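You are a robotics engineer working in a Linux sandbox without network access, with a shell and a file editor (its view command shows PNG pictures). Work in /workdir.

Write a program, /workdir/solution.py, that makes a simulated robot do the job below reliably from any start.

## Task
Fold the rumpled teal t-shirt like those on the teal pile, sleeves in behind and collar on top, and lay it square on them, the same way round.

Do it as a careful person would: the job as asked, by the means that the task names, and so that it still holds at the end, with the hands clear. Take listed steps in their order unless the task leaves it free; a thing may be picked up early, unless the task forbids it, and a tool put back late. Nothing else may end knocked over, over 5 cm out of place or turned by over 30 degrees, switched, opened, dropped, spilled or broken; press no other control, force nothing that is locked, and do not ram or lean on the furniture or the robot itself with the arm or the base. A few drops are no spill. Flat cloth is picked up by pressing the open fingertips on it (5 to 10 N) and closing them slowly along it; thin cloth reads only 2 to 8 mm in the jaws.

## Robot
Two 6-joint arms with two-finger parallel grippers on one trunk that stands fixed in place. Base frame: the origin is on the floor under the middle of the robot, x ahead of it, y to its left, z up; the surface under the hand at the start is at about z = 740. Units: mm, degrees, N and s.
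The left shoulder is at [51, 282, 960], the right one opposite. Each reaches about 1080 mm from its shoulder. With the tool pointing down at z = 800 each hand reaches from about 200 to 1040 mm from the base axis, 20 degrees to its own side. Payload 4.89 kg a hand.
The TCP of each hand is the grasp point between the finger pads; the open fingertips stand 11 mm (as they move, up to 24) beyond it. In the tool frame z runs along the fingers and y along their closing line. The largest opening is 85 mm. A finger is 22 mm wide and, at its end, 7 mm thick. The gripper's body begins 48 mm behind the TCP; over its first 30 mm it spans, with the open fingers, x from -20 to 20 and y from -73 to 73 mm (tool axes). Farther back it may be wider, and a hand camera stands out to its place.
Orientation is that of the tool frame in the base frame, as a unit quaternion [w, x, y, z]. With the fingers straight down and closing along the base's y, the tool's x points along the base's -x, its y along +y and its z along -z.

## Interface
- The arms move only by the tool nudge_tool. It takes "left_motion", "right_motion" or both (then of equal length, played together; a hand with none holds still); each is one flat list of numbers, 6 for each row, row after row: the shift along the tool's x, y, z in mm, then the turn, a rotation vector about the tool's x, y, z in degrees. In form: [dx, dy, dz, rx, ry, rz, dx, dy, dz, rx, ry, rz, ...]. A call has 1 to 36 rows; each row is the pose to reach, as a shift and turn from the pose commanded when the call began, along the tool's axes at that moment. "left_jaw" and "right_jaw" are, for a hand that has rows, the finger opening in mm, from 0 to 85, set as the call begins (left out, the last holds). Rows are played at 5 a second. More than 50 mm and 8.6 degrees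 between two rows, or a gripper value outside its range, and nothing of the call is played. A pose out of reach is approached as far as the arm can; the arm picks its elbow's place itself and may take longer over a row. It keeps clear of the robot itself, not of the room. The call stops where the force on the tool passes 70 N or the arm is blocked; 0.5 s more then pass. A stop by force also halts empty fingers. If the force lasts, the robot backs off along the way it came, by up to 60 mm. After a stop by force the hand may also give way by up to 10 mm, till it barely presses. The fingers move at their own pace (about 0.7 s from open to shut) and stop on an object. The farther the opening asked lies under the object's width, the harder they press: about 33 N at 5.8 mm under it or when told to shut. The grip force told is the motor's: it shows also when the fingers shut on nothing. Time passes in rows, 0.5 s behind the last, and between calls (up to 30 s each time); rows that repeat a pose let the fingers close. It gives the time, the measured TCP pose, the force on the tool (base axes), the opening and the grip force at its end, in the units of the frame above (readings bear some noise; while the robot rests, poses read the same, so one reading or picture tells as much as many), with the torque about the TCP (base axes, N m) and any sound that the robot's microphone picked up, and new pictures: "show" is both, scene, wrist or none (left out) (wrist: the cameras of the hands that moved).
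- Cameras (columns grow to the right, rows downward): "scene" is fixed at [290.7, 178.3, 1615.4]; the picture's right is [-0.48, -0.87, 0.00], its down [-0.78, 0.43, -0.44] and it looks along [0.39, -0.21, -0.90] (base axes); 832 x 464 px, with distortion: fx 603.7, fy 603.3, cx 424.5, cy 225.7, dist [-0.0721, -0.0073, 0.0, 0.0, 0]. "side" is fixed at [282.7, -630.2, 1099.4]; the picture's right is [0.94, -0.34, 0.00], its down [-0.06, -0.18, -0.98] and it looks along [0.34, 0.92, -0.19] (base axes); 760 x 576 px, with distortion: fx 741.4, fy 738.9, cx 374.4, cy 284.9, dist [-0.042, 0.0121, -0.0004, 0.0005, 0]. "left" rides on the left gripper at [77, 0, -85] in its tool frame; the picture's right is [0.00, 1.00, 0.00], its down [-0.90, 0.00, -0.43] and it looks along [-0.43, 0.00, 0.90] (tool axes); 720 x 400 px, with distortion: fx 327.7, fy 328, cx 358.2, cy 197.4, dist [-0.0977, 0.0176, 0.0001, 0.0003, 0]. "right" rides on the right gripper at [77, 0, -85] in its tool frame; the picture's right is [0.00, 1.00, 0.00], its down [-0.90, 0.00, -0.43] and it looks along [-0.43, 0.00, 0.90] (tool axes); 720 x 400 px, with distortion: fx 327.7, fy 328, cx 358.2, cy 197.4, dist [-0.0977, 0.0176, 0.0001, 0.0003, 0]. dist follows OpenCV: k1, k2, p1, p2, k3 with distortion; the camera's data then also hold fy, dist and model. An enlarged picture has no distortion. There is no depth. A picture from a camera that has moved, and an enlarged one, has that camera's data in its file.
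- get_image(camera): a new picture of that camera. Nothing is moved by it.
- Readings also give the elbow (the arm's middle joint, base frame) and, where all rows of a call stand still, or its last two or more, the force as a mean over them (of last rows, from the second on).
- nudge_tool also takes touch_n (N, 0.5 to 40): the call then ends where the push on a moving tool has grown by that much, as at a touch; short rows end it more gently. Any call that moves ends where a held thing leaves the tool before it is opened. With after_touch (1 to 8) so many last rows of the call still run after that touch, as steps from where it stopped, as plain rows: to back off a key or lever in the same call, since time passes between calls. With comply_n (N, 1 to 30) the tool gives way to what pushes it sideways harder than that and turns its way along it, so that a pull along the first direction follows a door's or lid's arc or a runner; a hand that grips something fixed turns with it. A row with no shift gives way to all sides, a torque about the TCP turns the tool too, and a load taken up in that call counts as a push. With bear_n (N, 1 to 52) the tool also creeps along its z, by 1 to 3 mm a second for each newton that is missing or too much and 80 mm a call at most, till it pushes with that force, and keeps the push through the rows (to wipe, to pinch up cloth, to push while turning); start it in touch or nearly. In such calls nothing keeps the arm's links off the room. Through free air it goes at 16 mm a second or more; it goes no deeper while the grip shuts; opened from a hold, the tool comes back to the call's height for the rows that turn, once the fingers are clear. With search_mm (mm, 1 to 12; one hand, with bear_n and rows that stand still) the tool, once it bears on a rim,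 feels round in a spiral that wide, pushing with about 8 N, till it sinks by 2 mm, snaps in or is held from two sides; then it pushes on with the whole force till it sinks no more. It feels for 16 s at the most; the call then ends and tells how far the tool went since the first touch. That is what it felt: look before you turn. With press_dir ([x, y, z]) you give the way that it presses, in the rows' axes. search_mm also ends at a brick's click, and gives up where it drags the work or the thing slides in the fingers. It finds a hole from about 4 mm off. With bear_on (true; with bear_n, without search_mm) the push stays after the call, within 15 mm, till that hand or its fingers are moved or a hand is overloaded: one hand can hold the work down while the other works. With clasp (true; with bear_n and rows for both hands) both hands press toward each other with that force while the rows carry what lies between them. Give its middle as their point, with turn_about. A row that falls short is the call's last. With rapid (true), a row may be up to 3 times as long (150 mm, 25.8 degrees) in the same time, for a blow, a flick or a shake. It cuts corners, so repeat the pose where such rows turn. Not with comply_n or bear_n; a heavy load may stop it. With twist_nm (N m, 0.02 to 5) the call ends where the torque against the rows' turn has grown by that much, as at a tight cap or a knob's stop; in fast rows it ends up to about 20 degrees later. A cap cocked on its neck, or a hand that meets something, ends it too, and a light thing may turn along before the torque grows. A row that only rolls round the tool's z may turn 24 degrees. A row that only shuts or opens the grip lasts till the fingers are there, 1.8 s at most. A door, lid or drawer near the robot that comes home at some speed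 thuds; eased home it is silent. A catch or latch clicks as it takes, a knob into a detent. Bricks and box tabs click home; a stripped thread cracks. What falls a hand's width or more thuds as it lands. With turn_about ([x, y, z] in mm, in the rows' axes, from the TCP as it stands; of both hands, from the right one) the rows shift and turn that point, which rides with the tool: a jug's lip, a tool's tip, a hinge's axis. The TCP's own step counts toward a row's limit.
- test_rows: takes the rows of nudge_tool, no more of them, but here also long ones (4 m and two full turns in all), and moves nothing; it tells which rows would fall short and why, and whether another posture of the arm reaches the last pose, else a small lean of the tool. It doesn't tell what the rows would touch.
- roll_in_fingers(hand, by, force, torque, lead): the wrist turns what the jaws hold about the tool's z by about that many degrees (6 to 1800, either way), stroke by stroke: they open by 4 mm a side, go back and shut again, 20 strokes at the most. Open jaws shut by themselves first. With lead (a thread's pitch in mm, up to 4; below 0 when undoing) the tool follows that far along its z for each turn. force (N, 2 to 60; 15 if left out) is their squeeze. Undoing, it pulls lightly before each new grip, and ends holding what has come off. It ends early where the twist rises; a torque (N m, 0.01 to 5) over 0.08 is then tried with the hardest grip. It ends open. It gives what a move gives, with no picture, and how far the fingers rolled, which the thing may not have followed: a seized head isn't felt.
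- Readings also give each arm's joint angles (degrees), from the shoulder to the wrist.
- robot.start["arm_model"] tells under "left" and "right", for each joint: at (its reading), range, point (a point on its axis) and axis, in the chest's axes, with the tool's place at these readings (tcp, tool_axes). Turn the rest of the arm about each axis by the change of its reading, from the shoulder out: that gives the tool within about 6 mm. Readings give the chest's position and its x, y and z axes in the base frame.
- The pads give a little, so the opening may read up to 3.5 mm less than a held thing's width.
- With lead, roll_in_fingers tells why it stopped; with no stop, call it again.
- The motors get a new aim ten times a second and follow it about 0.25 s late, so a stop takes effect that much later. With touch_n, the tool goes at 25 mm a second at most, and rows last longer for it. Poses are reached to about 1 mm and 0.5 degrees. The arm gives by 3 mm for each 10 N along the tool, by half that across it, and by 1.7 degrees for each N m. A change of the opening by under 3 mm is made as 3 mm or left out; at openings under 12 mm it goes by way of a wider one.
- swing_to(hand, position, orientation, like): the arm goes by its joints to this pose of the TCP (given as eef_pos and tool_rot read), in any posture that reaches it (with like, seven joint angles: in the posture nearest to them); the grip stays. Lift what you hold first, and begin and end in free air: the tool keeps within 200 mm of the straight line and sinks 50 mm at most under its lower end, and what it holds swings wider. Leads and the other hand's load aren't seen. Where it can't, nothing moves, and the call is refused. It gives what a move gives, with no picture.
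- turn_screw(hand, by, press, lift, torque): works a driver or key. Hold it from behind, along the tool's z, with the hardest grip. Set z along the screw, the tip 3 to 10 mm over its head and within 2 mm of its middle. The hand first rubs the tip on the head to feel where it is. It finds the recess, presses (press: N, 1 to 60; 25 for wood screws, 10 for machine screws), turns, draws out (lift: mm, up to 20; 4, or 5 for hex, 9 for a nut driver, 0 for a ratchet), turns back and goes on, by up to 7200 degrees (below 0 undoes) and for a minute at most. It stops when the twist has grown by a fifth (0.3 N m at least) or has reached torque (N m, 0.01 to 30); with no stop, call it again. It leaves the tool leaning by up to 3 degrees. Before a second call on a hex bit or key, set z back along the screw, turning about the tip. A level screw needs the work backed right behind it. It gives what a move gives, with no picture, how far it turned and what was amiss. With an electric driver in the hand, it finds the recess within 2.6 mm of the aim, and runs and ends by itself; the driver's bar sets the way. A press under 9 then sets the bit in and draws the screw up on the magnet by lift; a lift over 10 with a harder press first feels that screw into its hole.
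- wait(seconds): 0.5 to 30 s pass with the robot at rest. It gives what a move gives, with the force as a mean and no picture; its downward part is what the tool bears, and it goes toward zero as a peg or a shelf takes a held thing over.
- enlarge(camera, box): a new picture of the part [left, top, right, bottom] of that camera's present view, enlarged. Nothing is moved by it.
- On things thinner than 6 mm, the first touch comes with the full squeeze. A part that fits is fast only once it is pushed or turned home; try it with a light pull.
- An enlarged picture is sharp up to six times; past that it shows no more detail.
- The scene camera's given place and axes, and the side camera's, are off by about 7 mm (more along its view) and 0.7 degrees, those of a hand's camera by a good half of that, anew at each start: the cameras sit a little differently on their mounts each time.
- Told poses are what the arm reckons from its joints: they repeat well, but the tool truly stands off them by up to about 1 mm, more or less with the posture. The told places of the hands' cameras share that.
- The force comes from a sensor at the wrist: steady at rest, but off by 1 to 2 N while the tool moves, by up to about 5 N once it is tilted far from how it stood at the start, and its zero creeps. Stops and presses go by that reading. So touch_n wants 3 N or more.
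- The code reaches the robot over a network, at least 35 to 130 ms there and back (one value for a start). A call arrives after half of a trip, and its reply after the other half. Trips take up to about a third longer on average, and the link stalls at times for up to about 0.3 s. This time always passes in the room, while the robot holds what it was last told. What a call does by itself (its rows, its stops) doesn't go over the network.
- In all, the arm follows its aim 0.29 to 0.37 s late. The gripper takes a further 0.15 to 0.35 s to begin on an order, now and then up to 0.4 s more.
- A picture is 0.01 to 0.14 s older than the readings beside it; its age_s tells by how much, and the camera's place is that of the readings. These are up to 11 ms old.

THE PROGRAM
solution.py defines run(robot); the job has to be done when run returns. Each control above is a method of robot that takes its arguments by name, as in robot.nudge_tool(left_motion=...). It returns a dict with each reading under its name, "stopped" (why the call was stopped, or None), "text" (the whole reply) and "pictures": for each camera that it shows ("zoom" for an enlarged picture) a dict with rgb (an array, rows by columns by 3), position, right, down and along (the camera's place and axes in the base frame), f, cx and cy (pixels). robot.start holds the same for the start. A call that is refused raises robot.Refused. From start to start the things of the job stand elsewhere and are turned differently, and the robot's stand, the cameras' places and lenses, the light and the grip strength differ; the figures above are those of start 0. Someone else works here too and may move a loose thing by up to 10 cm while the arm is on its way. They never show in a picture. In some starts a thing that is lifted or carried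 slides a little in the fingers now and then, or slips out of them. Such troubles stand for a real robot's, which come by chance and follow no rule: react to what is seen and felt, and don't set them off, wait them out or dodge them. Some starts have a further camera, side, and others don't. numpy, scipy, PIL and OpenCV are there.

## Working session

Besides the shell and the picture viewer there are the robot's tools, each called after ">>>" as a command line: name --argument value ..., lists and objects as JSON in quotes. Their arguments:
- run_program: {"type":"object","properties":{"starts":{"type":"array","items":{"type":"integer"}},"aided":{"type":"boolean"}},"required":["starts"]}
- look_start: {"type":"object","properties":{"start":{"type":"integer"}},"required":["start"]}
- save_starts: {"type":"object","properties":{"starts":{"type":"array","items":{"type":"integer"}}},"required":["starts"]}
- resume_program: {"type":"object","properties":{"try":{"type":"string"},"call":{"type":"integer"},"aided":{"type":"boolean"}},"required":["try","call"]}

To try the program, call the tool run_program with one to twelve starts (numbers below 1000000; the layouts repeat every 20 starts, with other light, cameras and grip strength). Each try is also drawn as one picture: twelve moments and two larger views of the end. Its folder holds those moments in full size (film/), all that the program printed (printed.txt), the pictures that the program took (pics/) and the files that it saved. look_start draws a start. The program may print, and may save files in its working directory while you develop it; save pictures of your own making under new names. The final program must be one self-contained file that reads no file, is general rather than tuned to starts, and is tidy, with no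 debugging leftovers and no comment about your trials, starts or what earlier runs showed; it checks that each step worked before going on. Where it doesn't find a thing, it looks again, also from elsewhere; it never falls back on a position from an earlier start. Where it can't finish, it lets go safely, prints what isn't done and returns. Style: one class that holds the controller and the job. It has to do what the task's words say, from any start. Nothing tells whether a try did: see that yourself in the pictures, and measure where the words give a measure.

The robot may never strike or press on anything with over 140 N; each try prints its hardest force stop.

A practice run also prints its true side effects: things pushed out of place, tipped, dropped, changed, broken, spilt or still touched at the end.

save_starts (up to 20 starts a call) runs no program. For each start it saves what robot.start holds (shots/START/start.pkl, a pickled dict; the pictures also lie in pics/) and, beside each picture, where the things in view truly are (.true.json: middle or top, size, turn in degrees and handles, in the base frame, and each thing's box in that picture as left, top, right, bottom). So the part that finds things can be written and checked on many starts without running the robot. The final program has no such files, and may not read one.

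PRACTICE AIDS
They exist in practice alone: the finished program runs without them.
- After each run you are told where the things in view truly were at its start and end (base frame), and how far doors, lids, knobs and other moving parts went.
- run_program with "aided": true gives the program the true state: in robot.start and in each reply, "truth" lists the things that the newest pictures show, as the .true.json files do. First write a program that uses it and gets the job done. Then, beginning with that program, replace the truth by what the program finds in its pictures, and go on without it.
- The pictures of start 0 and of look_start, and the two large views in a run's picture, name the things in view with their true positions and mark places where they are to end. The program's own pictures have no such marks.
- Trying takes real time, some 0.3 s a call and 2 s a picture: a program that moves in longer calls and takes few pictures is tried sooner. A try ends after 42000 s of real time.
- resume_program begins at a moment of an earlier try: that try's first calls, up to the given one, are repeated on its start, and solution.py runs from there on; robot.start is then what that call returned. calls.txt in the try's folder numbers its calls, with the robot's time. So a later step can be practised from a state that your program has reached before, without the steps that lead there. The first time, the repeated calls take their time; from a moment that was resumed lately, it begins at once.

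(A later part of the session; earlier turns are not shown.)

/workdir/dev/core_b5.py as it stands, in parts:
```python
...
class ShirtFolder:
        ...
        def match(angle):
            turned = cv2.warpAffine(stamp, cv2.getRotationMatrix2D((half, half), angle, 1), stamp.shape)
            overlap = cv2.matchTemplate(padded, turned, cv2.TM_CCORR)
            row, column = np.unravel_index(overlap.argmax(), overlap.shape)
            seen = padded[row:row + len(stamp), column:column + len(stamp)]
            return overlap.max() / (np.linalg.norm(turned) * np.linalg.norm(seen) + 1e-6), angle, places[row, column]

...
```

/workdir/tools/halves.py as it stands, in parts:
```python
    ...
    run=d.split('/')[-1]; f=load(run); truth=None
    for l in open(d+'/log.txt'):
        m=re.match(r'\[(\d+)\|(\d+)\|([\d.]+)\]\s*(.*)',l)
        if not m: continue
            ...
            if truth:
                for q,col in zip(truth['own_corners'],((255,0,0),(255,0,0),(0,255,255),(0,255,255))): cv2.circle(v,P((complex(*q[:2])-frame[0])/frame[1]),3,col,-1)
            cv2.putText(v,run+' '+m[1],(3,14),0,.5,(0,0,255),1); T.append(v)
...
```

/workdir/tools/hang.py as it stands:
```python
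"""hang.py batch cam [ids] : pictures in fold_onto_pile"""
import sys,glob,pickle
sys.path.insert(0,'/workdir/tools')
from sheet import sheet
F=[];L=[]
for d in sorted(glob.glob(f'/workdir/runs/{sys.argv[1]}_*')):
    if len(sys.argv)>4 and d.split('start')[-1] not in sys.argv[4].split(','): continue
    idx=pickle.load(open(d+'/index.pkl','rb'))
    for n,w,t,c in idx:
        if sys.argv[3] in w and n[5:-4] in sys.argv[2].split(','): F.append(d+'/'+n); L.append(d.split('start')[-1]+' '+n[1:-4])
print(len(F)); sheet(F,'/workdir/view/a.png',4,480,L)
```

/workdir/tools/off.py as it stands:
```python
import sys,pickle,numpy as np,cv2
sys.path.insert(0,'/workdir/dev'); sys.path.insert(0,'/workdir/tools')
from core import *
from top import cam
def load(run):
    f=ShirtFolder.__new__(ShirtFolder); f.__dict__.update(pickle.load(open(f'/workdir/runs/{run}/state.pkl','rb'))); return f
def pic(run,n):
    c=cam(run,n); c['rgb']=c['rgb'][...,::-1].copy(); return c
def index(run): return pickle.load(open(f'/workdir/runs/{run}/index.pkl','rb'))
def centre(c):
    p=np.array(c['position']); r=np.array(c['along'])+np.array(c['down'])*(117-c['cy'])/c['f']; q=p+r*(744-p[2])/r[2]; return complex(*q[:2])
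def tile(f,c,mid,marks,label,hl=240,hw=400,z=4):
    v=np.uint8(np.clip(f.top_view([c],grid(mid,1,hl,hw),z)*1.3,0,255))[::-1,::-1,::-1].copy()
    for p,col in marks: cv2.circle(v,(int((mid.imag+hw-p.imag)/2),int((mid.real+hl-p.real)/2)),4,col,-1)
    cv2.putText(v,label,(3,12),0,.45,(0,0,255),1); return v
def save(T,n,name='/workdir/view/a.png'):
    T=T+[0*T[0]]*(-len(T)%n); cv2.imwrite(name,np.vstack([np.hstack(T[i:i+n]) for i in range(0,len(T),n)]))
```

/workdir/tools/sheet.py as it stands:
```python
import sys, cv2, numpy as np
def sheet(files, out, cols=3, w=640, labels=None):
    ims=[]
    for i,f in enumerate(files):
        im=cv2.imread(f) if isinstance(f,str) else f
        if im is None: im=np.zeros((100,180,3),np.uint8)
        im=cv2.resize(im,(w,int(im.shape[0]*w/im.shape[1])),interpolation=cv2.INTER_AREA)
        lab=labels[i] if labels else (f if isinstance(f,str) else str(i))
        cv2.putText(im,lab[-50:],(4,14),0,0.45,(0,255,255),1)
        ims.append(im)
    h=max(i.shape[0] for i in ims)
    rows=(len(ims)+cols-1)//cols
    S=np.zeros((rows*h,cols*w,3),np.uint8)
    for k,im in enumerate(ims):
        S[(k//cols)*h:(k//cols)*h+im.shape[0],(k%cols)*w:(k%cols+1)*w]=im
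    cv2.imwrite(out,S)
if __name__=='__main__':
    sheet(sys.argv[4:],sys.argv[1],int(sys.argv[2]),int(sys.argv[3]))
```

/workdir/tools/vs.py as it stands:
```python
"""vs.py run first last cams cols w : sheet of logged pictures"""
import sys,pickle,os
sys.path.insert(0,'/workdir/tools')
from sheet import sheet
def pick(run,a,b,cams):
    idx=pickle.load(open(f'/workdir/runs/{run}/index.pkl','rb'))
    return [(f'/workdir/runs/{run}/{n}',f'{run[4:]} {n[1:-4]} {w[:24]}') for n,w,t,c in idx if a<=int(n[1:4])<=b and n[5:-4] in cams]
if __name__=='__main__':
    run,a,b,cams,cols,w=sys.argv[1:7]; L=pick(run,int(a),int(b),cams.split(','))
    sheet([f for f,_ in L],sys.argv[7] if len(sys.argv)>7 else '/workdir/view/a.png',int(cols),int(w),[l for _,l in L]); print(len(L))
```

View /workdir/view/a.png

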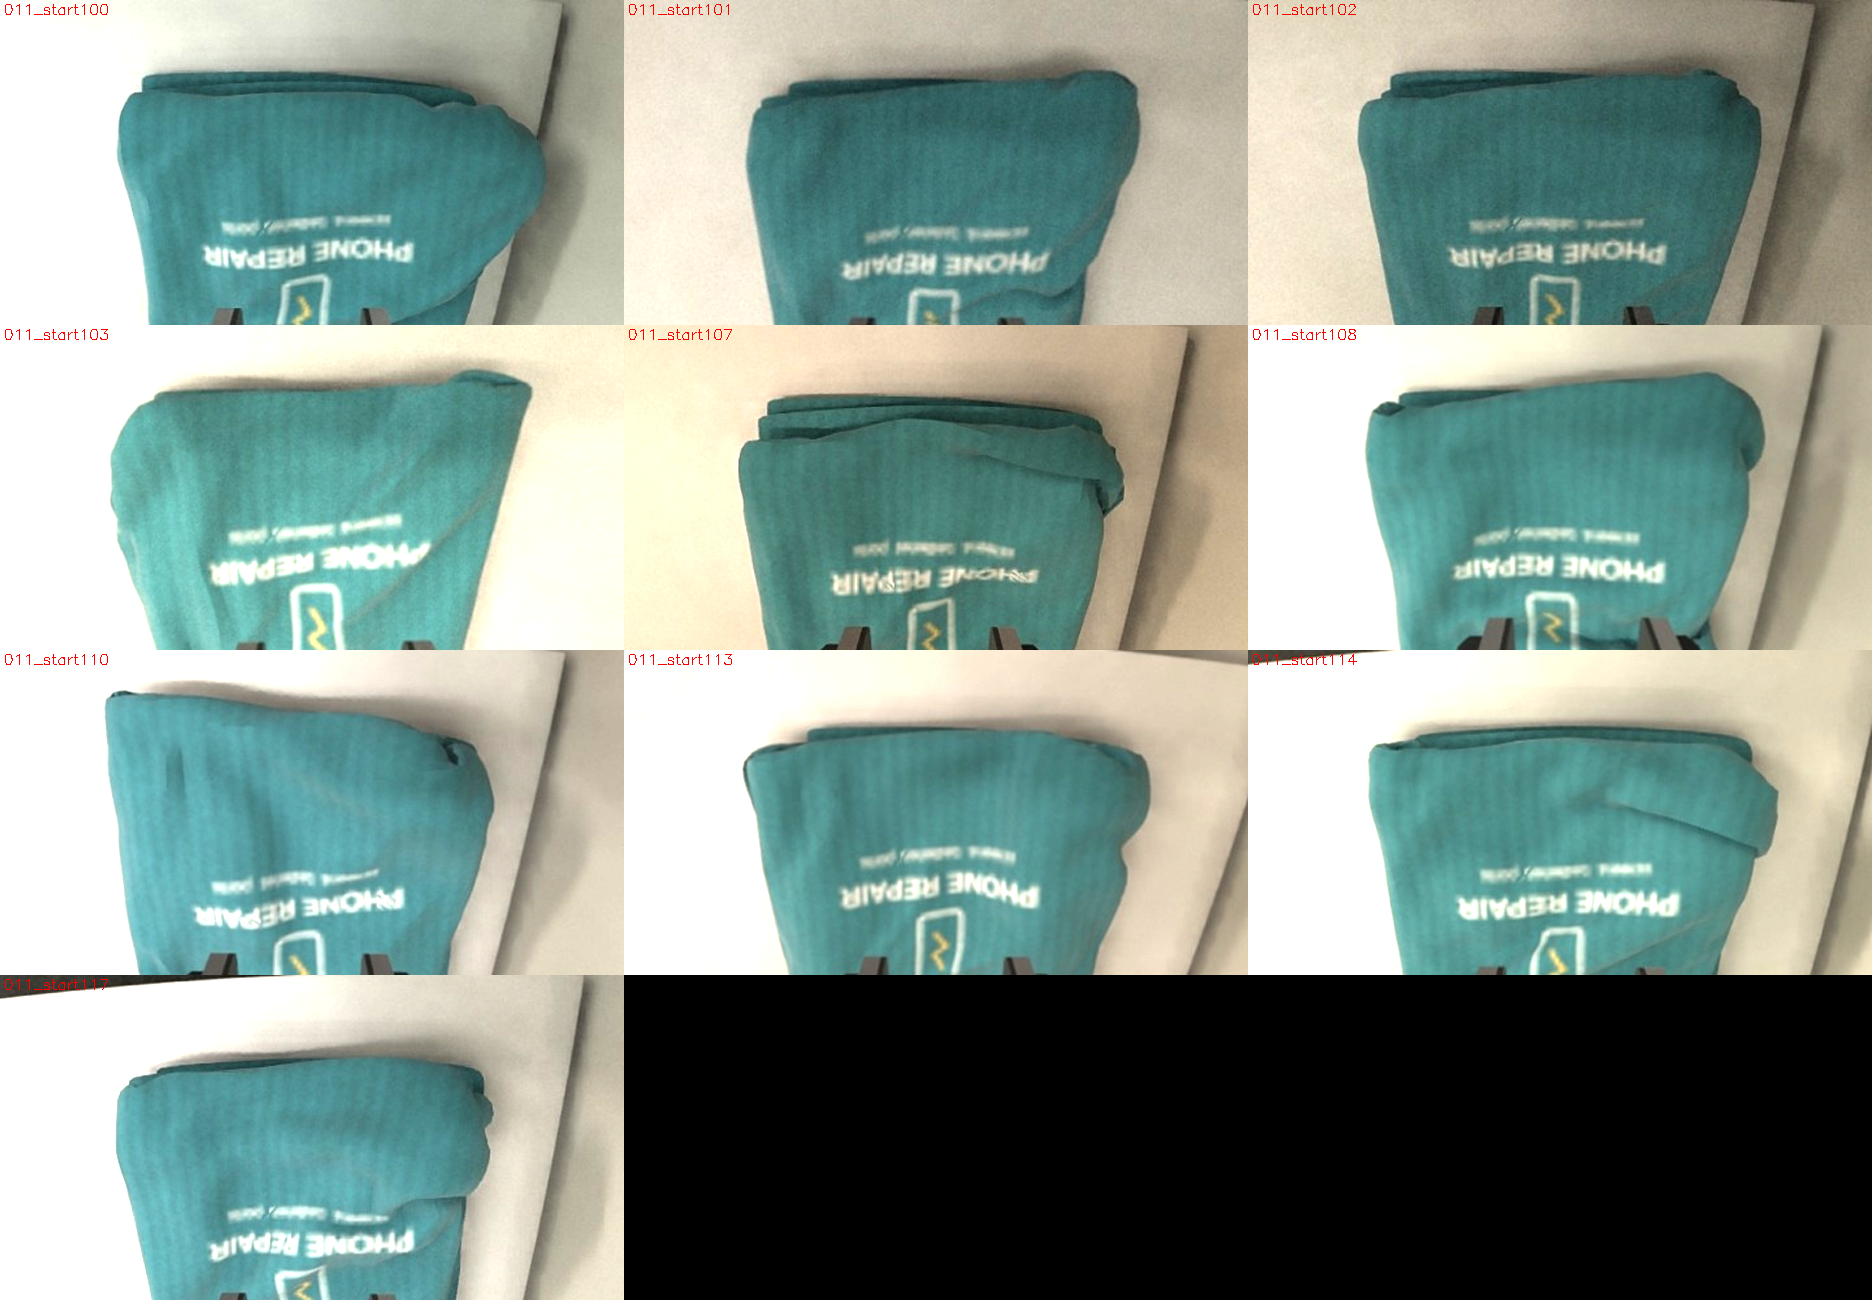

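View /workdir/view/b.png

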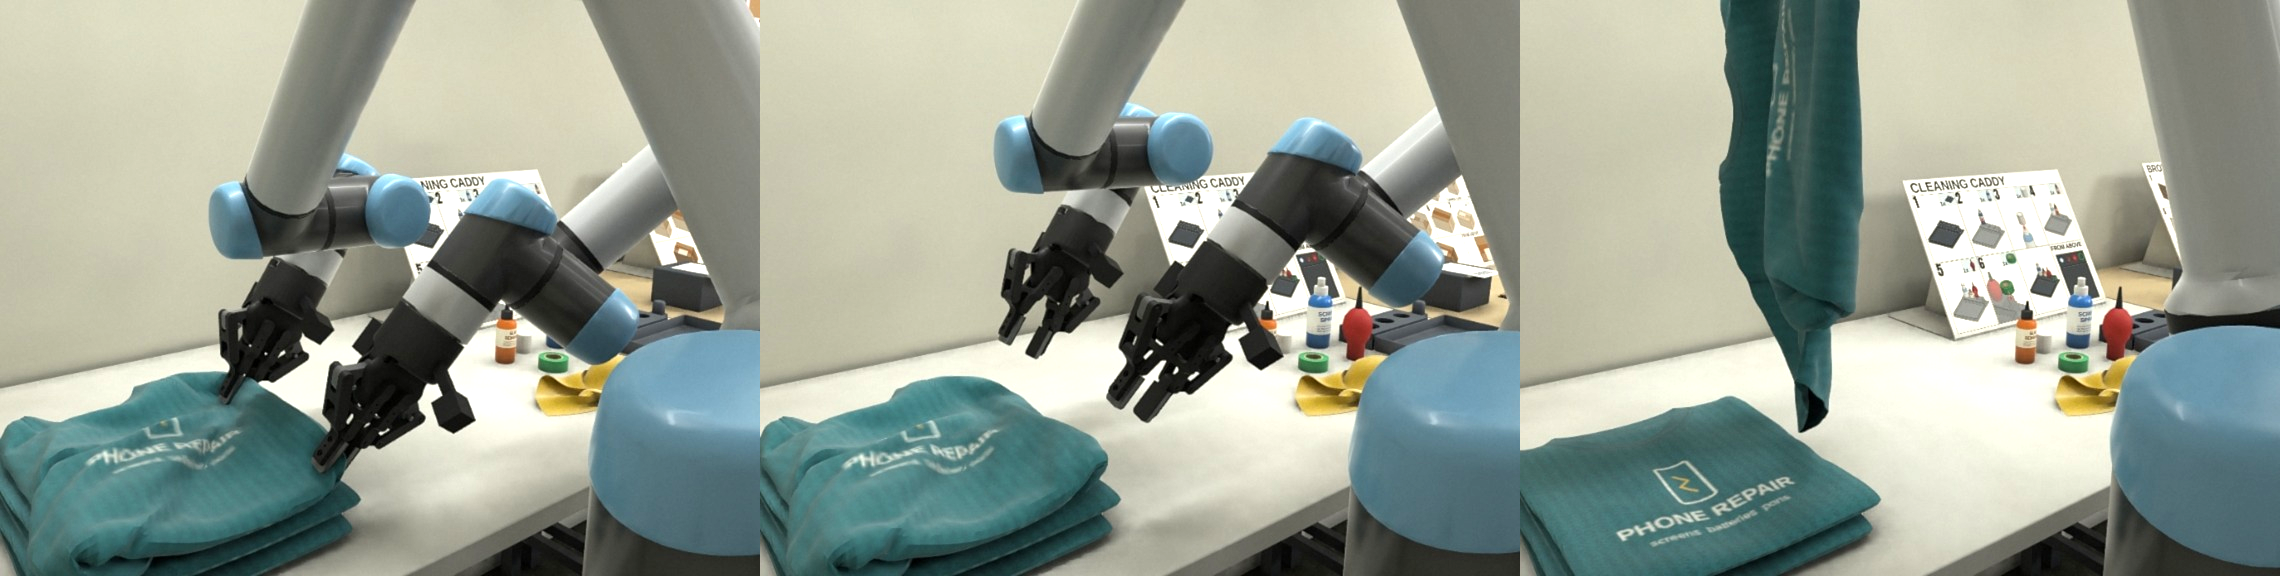

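```bash
cd /workdir; cat > tools/boxes.py <<'EOF'
"""boxes.py runs : the true box of the laid shirt in the pile's frame"""
import sys,re,glob,pickle,numpy as np
def R(z): return '(%d,%d)'%(round(z.real),round(z.imag))
for d in sorted(sum((glob.glob('/workdir/runs/'+a) for a in sys.argv[1:]),[])):
    st,calls=pickle.load(open(d+'/calls.pkl','rb'))
    seen=None; P={}
    for n,k,o in calls:
        for t in o.get('truth') or []:
            if t['name']=='folded teal t-shirt': P[t['centre'][2]>760]=t
        for t in o.get('truth') or []:
            if t['name']=='teal t-shirt' and True in P and abs(complex(*t['centre'][:2])-complex(*P[True]['centre'][:2]))<70 and t['top_z']<870 and t['centre'][2]>785:
                p=complex(*P[True]['centre'][:2]); c=np.array([complex(*q[:2]) for q in t['corners']])-p
                s=(R(c.mean()),sorted([round(abs(c[1]-c[0])),round(abs(c[2]-c[1]))]),*map(R,sorted(c,key=np.angle)),'top',t['top_z'],'open',t['lies_open'])
                if not seen or o.get('t',seen)-seen>60: print(d[14:],*s); seen=o.get('t',1e9)
print(P)
EOF
python3 tools/boxes.py '011_*' '010_*'
```

```text
010_start82 (-19,-5) [232, 342] (-175,-126) (127,-126) (156,104) (-185,128) top 830.0 open 0.25
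010_start84 (-33,9) [244, 294] (-192,-120) (145,-120) (104,121) (-188,155) top 833.0 open 0.27
010_start87 (-12,1) [247, 282] (-169,-129) (148,-123) (127,123) (-155,133) top 838.0 open 0.26
010_start88 (1,3) [237, 302] (-149,-121) (170,-106) (142,129) (-159,110) top 857.0 open 0.25
010_start90 (-36,9) [264, 312] (-187,-123) (132,-124) (112,139) (-200,143) top 836.0 open 0.26
011_start100 (-12,16) [277, 286] (-173,-120) (158,-113) (122,132) (-153,165) top 834.0 open 0.26
011_start101 (-22,2) [242, 311] (-170,-121) (143,-122) (125,119) (-186,132) top 834.0 open 0.25
011_start102 (-16,-4) [249, 335] (-169,-128) (148,-128) (146,121) (-189,119) top 838.0 open 0.26
011_start103 (-26,4) [247, 332] (-181,-115) (138,-122) (136,125) (-196,127) top 832.0 open 0.27
011_start107 (5,0) [263, 340] (-161,-128) (155,-118) (182,109) (-157,135) top 841.0 open 0.26
011_start108 (-38,14) [242, 276] (-180,-124) (126,-91) (89,148) (-186,123) top 838.0 open 0.24
011_start110 (-30,0) [200, 282] (-204,-129) (136,-94) (114,105) (-168,120) top 853.0 open 0.24
011_start113 (-16,4) [258, 303] (-167,-135) (158,-124) (125,132) (-178,142) top 835.0 open 0.27
011_start114 (-7,2) [269, 297] (-177,-122) (149,-128) (148,113) (-147,145) top 840.0 open 0.25
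011_start117 (-8,14) [265, 285] (-171,-118) (152,-95) (135,123) (-149,146) top 856.0 open 0.25
{True: {'name': 'folded teal t-shirt', 'centre': [751.0, 431.0, 769.0], 'size': [286.0, 372.0, 20.0], 'yaw': -92.0, 'tilt': 0, 'foot_top_z': [760.0, 779.0]}, False: {'name': 'folded teal t-shirt', 'centre': [761.0, 439.0, 749.0], 'size': [286.0, 372.0, 20.0], 'yaw': -93.0, 'tilt': 0, 'foot_top_z': [736.0, 762.0]}}
```

```bash
cd /workdir; cat > tools/hangs.py <<'EOF'
"""hangs.py runs : true points of the hanging half-folded shirt relative to the hands (along, away, up)"""
import sys,re,glob,numpy as np
for d in sorted(sum((glob.glob('/workdir/runs/'+a) for a in sys.argv[1:]),[])):
    st=0
    for l in open(d+'/log.txt'):
        m=re.match(r'\[(\d+)\|(\d+)\|([\d.]+)\]\s*(.*)',l)
        if not m: continue
        t=m[4]
        if 'fold_onto_pile/pinch' in t: st=1
        elif st==1 and 'fold_onto_pile L' in t: L,R=[np.array(eval(x)) for x in re.findall(r'[LR](\[[^]]*\])',t)]; st=2
        elif st==2 and t.startswith('TRUTH'):
            T=eval(t[t.index('{'):]); f=lambda p:str(np.int32(np.array(p)-L)).replace('  ',' ')
            print(d[14:],'R',f(R),'hem',*map(f,T['own_corners'][:2]),'sl',*map(f,T['own_corners'][2:]),'neck',f(T['neck']),'\n      corners',*map(f,T['corners'])); st=0
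EOF
python3 tools/hangs.py '011_*' '010_*'
```

```text
010_start80 R [-288  10  -4] hem [-188  28 -445] [-259 -11 -261] sl [ -98  -4 -195] [-108  73 -464] neck [  5 -13 -127] 
      corners [ 40 -3 -42] [-336 104 -330] [-306  -5 -49] [  2 -50 -198]
010_start81 R [-269  -2  2] hem [ -33 -65 -361] [-23 -9 -74] sl [ -94 -56 -182] [-149  24 -458] neck [  3  0 -126] 
      corners [ 39  8 -54] [-268  88 -304] [-294  1  -5] [ -33 -65 -361]
010_start81 R [ -204 -1210  348] hem [ 42 -224 -69] [ 98 -272 -66] sl [ 11 -230 -73] [ -10 -165 -34] neck [ 118 -176 -32] 
      corners [ 143 -286 -69] [ 98 -17 -27] [-146 -52 -33] [-141 -329 -55]
010_start82 R [-256  -2  5] hem [ -24 -48 -409] [ -5 -7 -35] sl [-133 -10 -165] [-107  22 -472] neck [ 17  2 -128] 
      corners [ 46 13 -54] [-276  61 -345] [-282  0  5] [ 15 -33 -162]
010_start84 R [-282  1  3] hem [ -68 -67 -341] [ -56 -10 -120] sl [-159 -11 -99] [-179  29 -460] neck [ -10  -2 -142] 
      corners [ 42 -4 -70] [-309  82 -306] [-309  12  -7] [ -68 -67 -341]
010_start85 R [-301  -5  5] hem [-233 -23 -431] [-287  -7 -242] sl [ -80  -6 -176] [-152  15 -462] neck [  3 -27 -129] 
      corners [ 42 -20 -57] [-360  83 -308] [-374  32 -310] [  4 -58 -203]
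010_start86 R [-249  3  -2] hem [ -32 -44 -443] [27 -5 8] sl [-118 -54 -83] [ -46  78 -470] neck [ -38  32 -106] 
      corners [35 -3 -1] [ -5  93 -369] [-265  29 -43] [-235  -2  1]
010_start86 R [ -306 -1009  346] hem [ 41 -210 -23] [ 143 -265 -57] sl [ -16 -292 -71] [ 52 -189 -32] neck [ 58 -143  -5] 
      corners [127 -3 -8] [-140  -6 -28] [-128 -292 -65] [ 130 -297 -41]
010_start87 R [-274  -6  5] hem [ -62 -93 -386] [ -8 -20 -80] sl [-101 -17 -183] [-116  31 -466] neck [ 15 -20 -131] 
      corners [ 47 -3 -52] [-290  69 -346] [-287  -3  2] [ 19 -54 -204]
010_start88 R [-229  0  1] hem [ -1  -2 -439] [ 57  7 -71] sl [ -41 -42 -120] [ -40  45 -476] neck [ -31  70 -105] 
      corners [ 76 13 -37] [ 63 58 -98] [-243  42 -271] [-200 -28 -46]
010_start90 R [-266  -4  6] hem [ -68 -63 -385] [-20 -3 -84] sl [-108 -15 -173] [ -97  8 -469] neck [ 22 -17 -118] 
      corners [ 48 -6 -43] [-274  84 -330] [-299  0  -3] [ 24 -47 -192]
010_start93 R [-278  -1  3] hem [-110 -62 -397] [ -38 -14 -109] sl [-123 -47 -171] [-105  43 -473] neck [  3 -21 -130] 
      corners [ 42 -17 -51] [-290 107 -346] [-306  8  -4] [ -10 -59 -199]
010_start94 R [-273  -2  0] hem [ -77 -83 -330] [ -60 -10 -131] sl [-117 -23 -166] [-153  53 -445] neck [ -1  -5 -119] 
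      corners [ 49 -6 -45] [-270 103 -297] [-305  10  -7] [ -38 -66 -259]
010_start97 R [-291  -2  1] hem [-316 -31 -446] [-237  4 -245] sl [-114 -27 -188] [-126  47 -466] neck [ 15 -13 -132] 
      corners [ 45  2 -51] [-380  87 -354] [-390  0 -357] [ 31 -32 -207]
011_start100 R [-210  -1  5] hem [ 15 -65 -318] [ 31 -33 -93] sl [ -7 -70 -168] [-107  16 -461] neck [ 58 -37 -135] 
      corners [ 99 -3 -15] [-198  91 -299] [-234  9  -7] [ 85 -53 -64]
011_start101 R [-197  5  1] hem [ -1 -50 -375] [ 33 -19 -59] sl [ -24 -52 -173] [ -68  -3 -472] neck [ 78  5 -139] 
      corners [ 92  27 -214] [-216  77 -303] [-214  11  -9] [105 -21 -69]
011_start102 R [-225  -3  3] hem [ -23 -46 -383] [ 21 -17 -55] sl [ -42 -30 -165] [ -59  8 -473] neck [ 65 -28 -128] 
      corners [ 99 -21 -57] [-243  82 -329] [-243  -4  -4] [ 69 -59 -202]
011_start103 R [-210  -2  -2] hem [ 24 -75 -345] [ -8 -19 -78] sl [ -20 -31 -170] [ -37  6 -481] neck [ 91 -13 -140] 
      corners [116 17 -69] [-214  80 -358] [-245  11 -20] [ 112 -29 -214]
011_start107 R [-214  -1  1] hem [ -34 -59 -407] [ 26 -18 -25] sl [-76 -15 -60] [ -50 -19 -484] neck [ 95  16 -158] 
      corners [130  7 -97] [-241  71 -324] [-227  -5  1] [ 91 -32 -19]
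011_start108 R [-199  -3  1] hem [ -6 -45 -387] [ 38 -38 -63] sl [ -10 -58 -165] [ -23  26 -470] neck [ 71 -53 -144] 
      corners [109 20 -78] [-216  59 -280] [-220  2 -10] [ 71 -69 -221]
011_start110 R [-198  1  1] hem [ 43 -65 -306] [-82 -1 -86] sl [-26 -24 -48] [ -31  12 -485] neck [ 74  6 -175] 
      corners [ 94 52 -96] [-169  88 -325] [-228 -20 -55] [ 98 -31 -241]
011_start113 R [-239 -11  4] hem [  1 -67 -325] [-51 -27 -42] sl [-124  -8 -83] [ -95  10 -462] neck [ 50 -12 -120] 
      corners [ 79 11 -46] [-249  68 -305] [-275  -1 -26] [ 61 -35 -197]
011_start114 R [-219  10  5] hem [ 10 -72 -372] [ 22 -31 -82] sl [ -32 -44 -172] [ -38  -2 -473] neck [ 85 -28 -124] 
      corners [109  5 -61] [-232  78 -288] [-247  17  1] [ 100 -46 -202]
011_start117 R [-215  12  -1] hem [ -20 -48 -393] [ 0 -14 -19] sl [ -6 -38 -176] [ -46  -5 -476] neck [ 96  -7 -143] 
      corners [119 42 -83] [-227  96 -351] [-220  -5 -47] [ 111 -38 -214]
```

```bash
cd /workdir; python3 - <<'EOF'
import re,glob,numpy as np
for r in (80,85,97):
    d=f'runs/010_start{r}'
    st=0
    for l in open(d+'/log.txt'):
        m=re.match(r'\[(\d+)\|(\d+)\|([\d.]+)\]\s*(.*)',l)
        if not m: continue
        t=m[4]
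        if 'fold_onto_pile L' in t: L,R=[np.array(eval(x)) for x in re.findall(r'[LR](\[[^]]*\])',t)]; st=2
        elif st==2 and t.startswith('TRUTH'):
            T=eval(t[t.index('{'):]); f=lambda p:str(np.int32(np.array(p)-[650 if r<90 else 750,386 if r<90 else 436,779])).replace('  ',' ')
            print(r,m[1],'L',f(L),'R',f(R),'hem',*map(f,T['own_corners'][:2]),'sl',*map(f,T['own_corners'][2:]),'\n      corners',*map(f,T['corners'])); st=0
EOF
python3 tools/hang.py 011 scene onto_pile 100,101,102,107,113,117
```

```text
80 104 L [ 125 -136 500] R [-163 -126 496] hem [ -63 -108  55] [-134 -147 239] sl [ 27 -140 305] [ 17 -63 36] 
      corners [ 165 -139 458] [-211 -32 170] [-181 -141 451] [ 127 -186 302]
80 107 L [120 64 369] R [-168  64 370] hem [-82 -44 21] [-139  33 114] sl [ 14 65 168] [ -7 -43 17] 
      corners [154 85 329] [-218 121  66] [-220  47  51] [124 16 181]
80 110 L [119 108 241] R [-169 107 239] hem [-84 -43 23] [-128  92  33] sl [ 16 102 39] [ -7 -42 16] 
      corners [152 135 205] [-218 170  24] [-211  47  -7] [-17 -63  2]
80 113 L [ 120 -125  41] R [-167 -126  42] hem [-89 -56 12] [-126  74  19] sl [25 63 11] [ -6 -48  9] 
      corners [ 145 -122  25] [116 116 12] [-241 122  -8] [-184 -126  37]
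85 101 L [ 133 -129 497] R [-168 -134 502] hem [-100 -152  66] [-154 -136 255] sl [ 53 -135 321] [ -19 -114  35] 
      corners [ 175 -149 440] [-227 -46 189] [-241 -97 187] [ 137 -187 294]
85 104 L [126 -31 431] R [-173 -55 443] hem [-105 -37  4] [-154 -42 194] sl [ 48 -35 258] [-35 -9  1] 
      corners [160 -54 374] [153 -33 446] [-245  39 134] [-212 -65 363]
97 106 L [ 125 -163 502] R [-166 -165 503] hem [-191 -194  56] [-112 -159 257] sl [ 11 -190 314] [ -1 -116  36] 
      corners [ 170 -161 451] [-255 -76 148] [-265 -163 145] [ 156 -195 295]
97 109 L [122 36 370] R [-171  32 368] hem [-237  -9 -31] [-105  48 132] sl [ 2  9 177] [-23 -67  6] 
      corners [159 40 312] [-230 159  25] [-246 -14 -35] [139 -1 158]
97 112 L [122 78 239] R [-171  74 240] hem [-246 -15 -27] [-102 121  8] sl [-2 74 44] [-23 -66 11] 
      corners [154 90 181] [-241 178  13] [-251 -20 -36] [-33 -74 12]
97 115 L [ 125 -122  42] R [-167 -127  42] hem [-248 -16 -27] [-77 77  8] sl [-14 34 18] [-23 -67  4] 
      corners [ 147 -114  27] [100 117 13] [-260 149  -9] [-186 -127  12]
12
```

View /workdir/view/a.png

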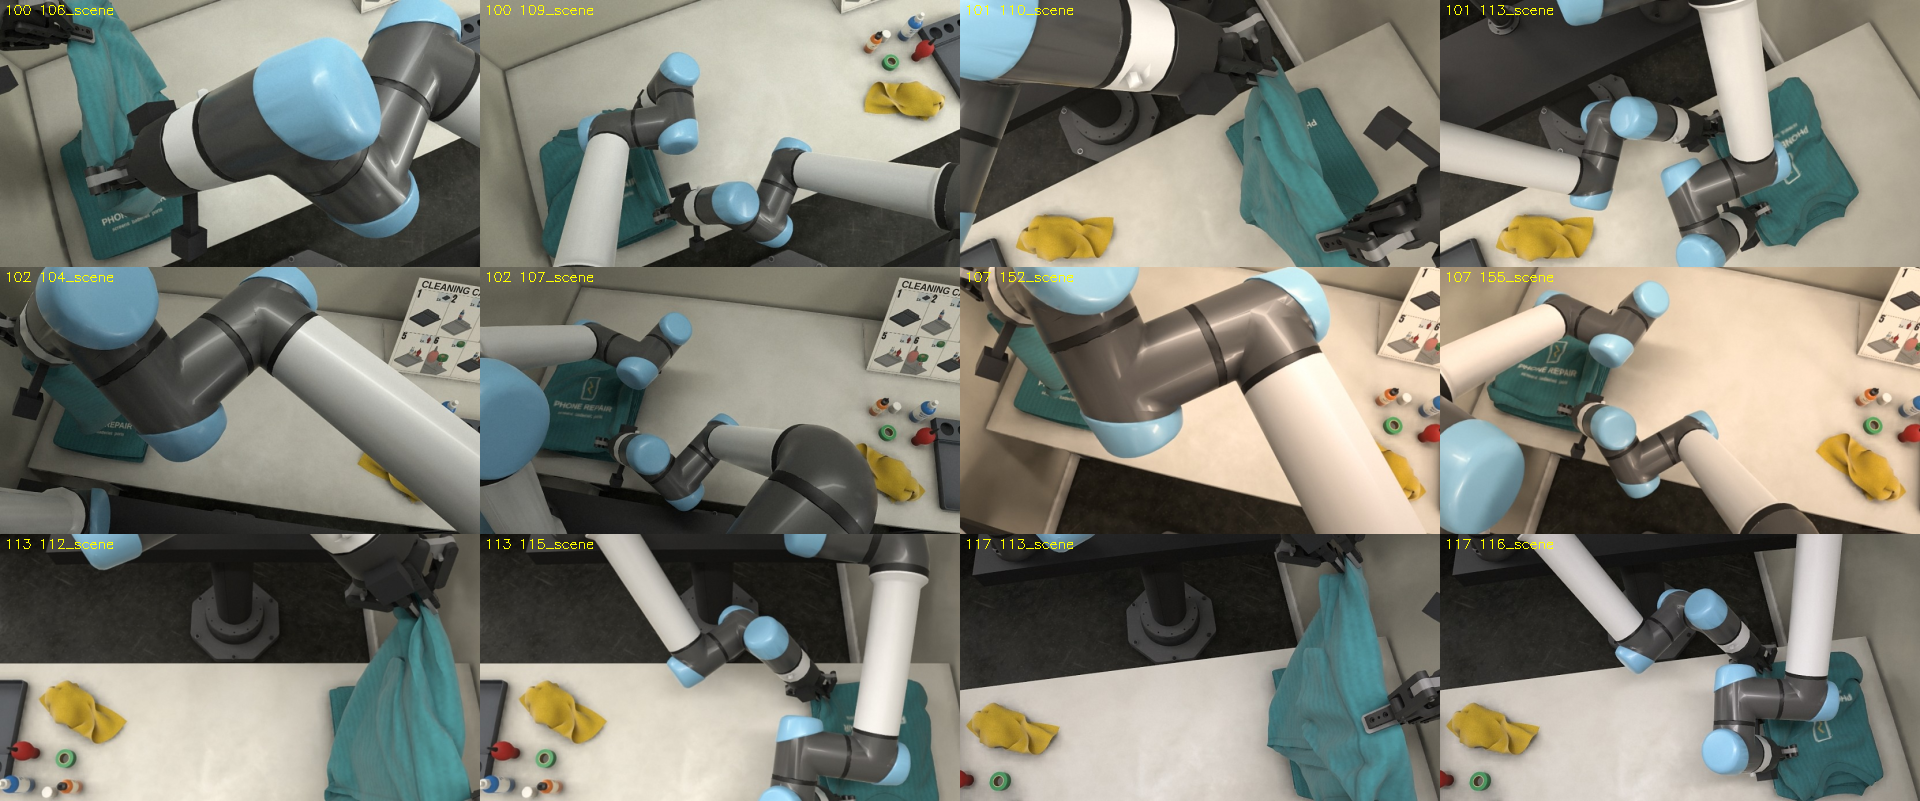

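```bash
cd /workdir; grep -v TRUTH runs/011_start106/log.txt | grep -E "STORY|TAUT|corner|end |hem|plan|match|TROUBLE" | cut -c1-150 | sed 's/  */ /g'; python3 tools/vs.py 011_start106 18 146 left,right 7 280
```

```text
[15|99|27.9] match (612+539j) 1.7 0.99
[15|99|27.9] STORY heap
[19|129|35.5] attempt/take_heap/take_corners L[389, 461, 1162] F[0, 0, 0] w0.0 R[471, 164, 997] F[0, -1, 0] w40.3 
[19|129|35.5] corner (471+169j) 17
[20|134|36.8] attempt/take_heap/take_corners/pinch L[389, 461, 1162] F[0, 0, 0] w0.0 R[482, 172, 833] F[0, -1, 0] w40.3 
[21|180|38.2] attempt/take_heap/take_corners/pinch L[389, 461, 1162] F[0, 1, 0] w0.0 R[483, 172, 765] F[0, -1, 5] w40.3 
[22|295|40.0] attempt/take_heap/take_corners/pinch/shift L[389, 461, 1162] F[0, 0, 0] w0.0 R[483, 172, 766] F[1, -2, 9] w3.6 
[22|295|40.0] STORY tail
[22|295|40.0] plan (964-188j) -44
[27|805|49.2] attempt/take_tail/see_end L[583, 94, 1235] F[0, 0, 0] w40.0 R[966, -186, 1218] F[0, -1, -1] w3.1 
[27|805|49.2] end (737+90j) expected (624+137j)
[28|904|51.1] attempt/take_tail/take_second/take_corners L[737, 92, 996] F[0, 0, 1] w40.0 R[965, -186, 1218] F[-1, -1, -1] w3.1 
[28|904|51.1] corner (735+86j) -74
[29|977|52.5] attempt/take_tail/take_second/take_corners/pinch L[740, 69, 833] F[0, 0, 1] w40.0 R[965, -186, 1218] F[0, -1, -1] w3.1 
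[30|1055|53.8] attempt/take_tail/take_second/take_corners/pinch L[741, 68, 766] F[0, 0, 7] w40.3 R[965, -185, 1218] F[0, -1, -1] w3.1 
[31|1227|56.2] attempt/take_tail/take_second/take_corners/pinch/shift L[742, 68, 768] F[2, 0, 10] w3.9 R[965, -185, 1218] F[-1, 0, -1] w3.1 
[31|1227|56.2] plan (612+68j) 1
[36|1733|64.1] TAUT 729 ['right', 'left']
[43|2233|71.8] attempt/lay_out/see_end L[967, 301, 890] F[1, 0, 1] w3.6 R[602, 50, 1239] F[0, -1, 0] w40.3 
[44|2307|73.1] attempt/lay_out/see_end L[967, 301, 890] F[0, 1, 0] w3.6 R[681, -1, 1255] F[0, -1, 0] w40.3 
[44|2307|73.1] end (872+84j) expected (682+70j)
[44|2307|73.1] STORY tail
[44|2307|73.1] plan (996+276j) 46
[49|2828|83.2] attempt/take_tail/see_end L[998, 275, 1221] F[2, 0, 4] w3.1 R[629, -23, 1234] F[0, -1, -1] w40.3 
[50|2882|84.5] attempt/take_tail/see_end L[997, 274, 1222] F[2, 0, 3] w3.1 R[652, 40, 1242] F[0, 0, 0] w40.3 
[50|2882|84.5] end (848-3j) expected (671-64j)
[51|2959|86.3] attempt/take_tail/take_second/take_corners L[998, 275, 1221] F[2, 0, 3] w3.1 R[820, -18, 1003] F[0, 0, 0] w40.3 
[51|2959|86.3] corner (844+3j) 63
[52|3002|87.7] attempt/take_tail/take_second/take_corners/pinch L[998, 275, 1221] F[2, 0, 3] w3.1 R[852, 19, 834] F[1, -1, 0] w40.3 
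[53|3048|89.0] attempt/take_tail/take_second/take_corners/pinch L[997, 274, 1222] F[2, 0, 3] w3.1 R[852, 19, 765] F[0, 0, 2] w40.9 
[54|3084|90.0] attempt/take_tail/take_second/take_corners/pinch/shift L[997, 274, 1222] F[1, 0, 3] w3.1 R[852, 19, 765] F[0, 0, 4] w40.9 
[55|3126|90.9] attempt/take_tail/take_second/take_corners/pinch/shift L[997, 274, 1222] F[2, 0, 3] w3.1 R[853, 19, 765] F[-1, 0, 6] w40.9 
[56|3383|96.7] attempt/take_tail/take_second/take_corners/pinch/shift L[997, 275, 1222] F[2, 0, 4] w3.1 R[853, 19, 767] F[0, 2, 9] w3.6 
[56|3383|96.7] plan (612+68j) 1
[62|4005|107.2] TAUT 754 ['left', 'right']
[69|4422|115.1] attempt/lay_out/see_end L[626, 70, 1237] F[0, 0, 0] w39.5 R[979, -148, 891] F[0, -1, 0] w3.1 
[69|4422|115.1] end (807+2j) expected (682+70j)
[71|4506|119.1] attempt/lay_out/take_corners L[921, 308, 1008] F[0, 0, 1] w39.5 R[793, -5, 999] F[0, -1, 0] w40.3 
[71|4506|119.1] corner (799+10j) 5
[71|4506|119.1] corner (935+319j) -8
[72|4511|121.2] attempt/lay_out/take_corners/pinch L[953, 316, 834] F[0, 0, 0] w39.5 R[817, 11, 833] F[1, -1, 0] w40.3 
[73|4569|122.6] attempt/lay_out/take_corners/pinch L[953, 317, 770] F[-1, 0, 12] w40.3 R[817, 12, 765] F[-2, 0, 3] w40.3 
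[74|4637|123.5] attempt/lay_out/take_corners/pinch/shift L[953, 316, 770] F[-1, 0, 13] w40.3 R[817, 12, 764] F[-2, 0, 5] w40.3 
[75|4818|126.2] attempt/lay_out/take_corners/pinch/shift L[949, 306, 772] F[1, 3, 13] w6.4 R[823, 23, 767] F[0, -1, 7] w2.8 
[75|4818|126.2] plan (612+68j) 1
[80|5156|134.1] TAUT 455 ['right', 'left']
[86|5344|137.8] STORY up
[89|5461|144.1] match (902+270j) 172.3 0.26
[89|5461|144.1] hem {'left': (623+276j), 'right': (790-130j)}
[90|5466|146.2] attempt/lay_out/study_end/take_corners L[623, 276, 995] F[0, 0, 0] w40.0 R[790, -131, 995] F[0, 0, 0] w40.9 
[90|5466|146.2] corner (621+264j) -14
[90|5466|146.2] corner (790-128j) 46
[91|5470|147.6] attempt/lay_out/study_end/take_corners/pinch L[639, 260, 833] F[0, 0, 0] w40.0 R[803, -114, 833] F[0, -1, 0] w40.9 
[92|5494|149.0] attempt/lay_out/study_end/take_corners/pinch L[639, 260, 765] F[0, 0, 5] w40.0 R[803, -116, 764] F[0, -1, 4] w40.9 
[93|5535|149.9] attempt/lay_out/study_end/take_corners/pinch/shift L[639, 260, 765] F[-1, 0, 8] w40.3 R[803, -116, 764] F[0, -2, 7] w40.9 
[94|5637|152.0] attempt/lay_out/study_end/take_corners/pinch/shift L[644, 249, 766] F[1, 0, 12] w3.9 R[799, -104, 766] F[0, 0, 10] w3.6 
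[94|5637|152.0] plan (612+68j) 1
[99|5974|159.8] TAUT 558 ['left', 'right']
[106|6324|167.9] attempt/lay_out/see_end L[624, 68, 1235] F[0, 0, 0] w39.5 R[976, -149, 889] F[0, -1, 0] w3.6 
[106|6324|167.9] end (523+192j) expected (682+70j)
[106|6324|167.9] hem None
[107|6384|169.6] attempt/lay_out/take_second/take_corners L[522, 192, 996] F[0, 0, 0] w39.5 R[976, -149, 888] F[0, -1, 0] w3.6 
[107|6384|169.6] corner (521+188j) 11
[108|6433|171.0] attempt/lay_out/take_second/take_corners/pinch L[539, 192, 832] F[0, 0, 1] w39.5 R[976, -148, 888] F[0, -1, 0] w3.6 
[109|6482|172.3] attempt/lay_out/take_second/take_corners/pinch L[540, 191, 766] F[-1, 1, 9] w40.0 R[976, -149, 889] F[0, 0, 0] w3.6 
[110|6825|178.2] attempt/lay_out/take_second/take_corners/pinch/shift L[540, 190, 768] F[1, -2, 12] w6.4 R[976, -149, 889] F[0, -1, 0] w3.6 
[110|6825|178.2] plan (612+68j) 1
[115|7298|186.7] TAUT 739 ['right', 'left']
[122|7772|194.7] attempt/lay_out/see_end L[968, 296, 891] F[0, 0, 1] w6.4 R[602, 51, 1240] F[1, -1, -1] w40.3 
[122|7772|194.7] end (753+21j) expected (682+70j)
[122|7772|194.7] hem None
[123|7948|197.3] attempt/lay_out/take_second/take_corners L[968, 295, 891] F[1, 1, 1] w6.4 R[751, 20, 994] F[0, 0, 0] w40.3 
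[123|7948|197.3] corner (751+25j) 21
[124|8032|198.6] attempt/lay_out/take_second/take_corners/pinch L[968, 296, 891] F[0, 0, 1] w6.4 R[768, 31, 833] F[0, -1, 0] w40.3 
[125|8131|200.0] attempt/lay_out/take_second/take_corners/pinch L[968, 295, 891] F[0, 0, 0] w6.4 R[768, 32, 765] F[0, -1, 4] w40.3 
[126|8559|205.7] attempt/lay_out/take_second/take_corners/pinch/shift L[968, 295, 891] F[0, 0, 1] w6.4 R[768, 32, 766] F[1, 0, 6] w3.9 
[126|8559|205.7] plan (612+68j) 1
[132|9164|215.3] TAUT 572 ['left', 'right']
[139|9651|223.1] attempt/lay_out/see_end L[625, 68, 1235] F[0, 0, 0] w40.0 R[975, -150, 888] F[-1, 0, 0] w3.1 
[139|9651|223.1] end (572-135j) expected (682+70j)
[139|9651|223.1] hem {'left': (620+240j), 'right': (572-135j)}
[141|9812|227.2] attempt/lay_out/take_corners L[617, 241, 996] F[0, 0, 1] w40.0 R[571, -136, 997] F[0, 0, 0] w40.3 
[141|9812|227.2] corner (610+230j) -38
[141|9812|227.2] corner (572-127j) 48
[142|9815|228.4] attempt/lay_out/take_corners/pinch L[625, 219, 833] F[1, 0, 1] w40.0 R[585, -113, 833] F[1, 0, 0] w40.3 
[143|9853|229.8] attempt/lay_out/take_corners/pinch L[625, 218, 766] F[0, 1, 9] w40.3 R[584, -113, 765] F[0, -1, 6] w40.9 
[144|10074|231.8] attempt/lay_out/take_corners/pinch/shift L[624, 206, 767] F[0, 0, 12] w5.3 R[585, -113, 766] F[-1, 0, 10] w3.9 
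[144|10074|231.8] plan (612+68j) 1
21
```

View /workdir/view/a.png

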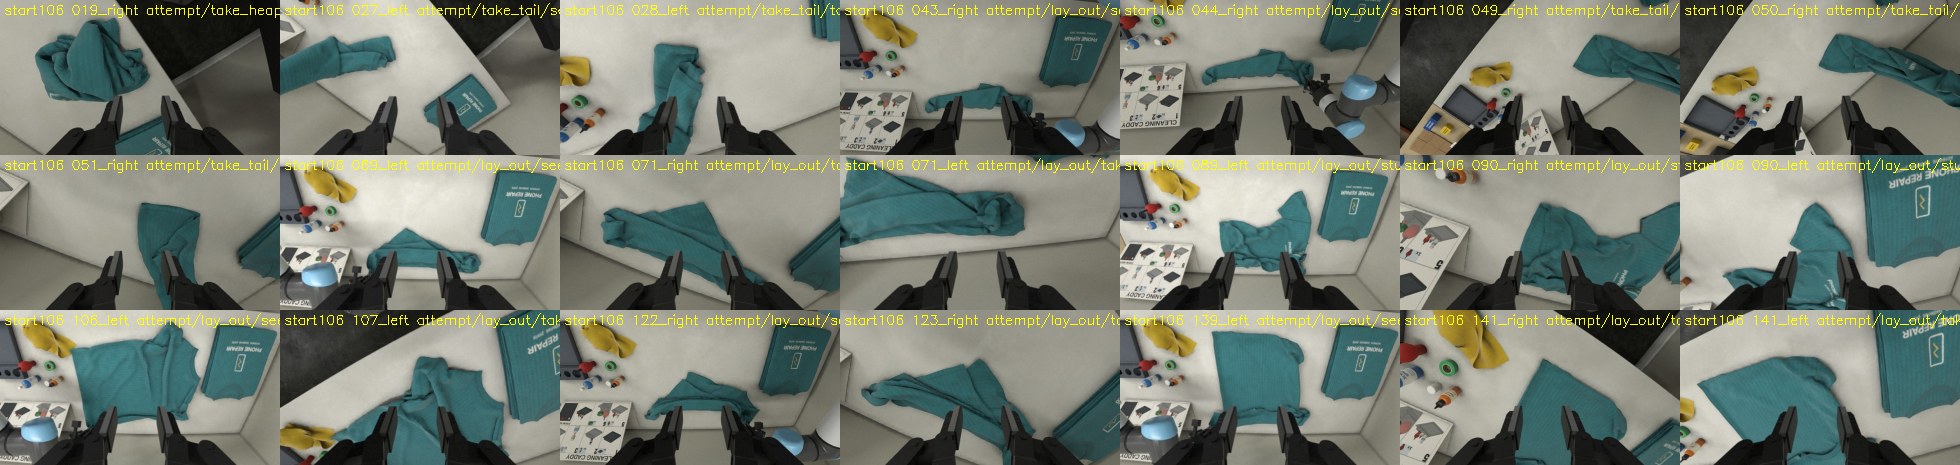

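```bash
cd /workdir; python3 tools/halves.py top '011_*'; grep -E "grip|TROUBLE|top edge" runs/011_start105/log.txt | cut -c1-150
```

```text
[80|4144|118.7]    top edge [-999, -999, 112, 166, 203, 219, 221, 204, 208, 222, 230, 187, 153, 121, -22, -999, -999]
[80|4144|118.7]    grip (171-180j)
[84|4160|125.1]    TROUBLE a shoulder does not lie flat
```

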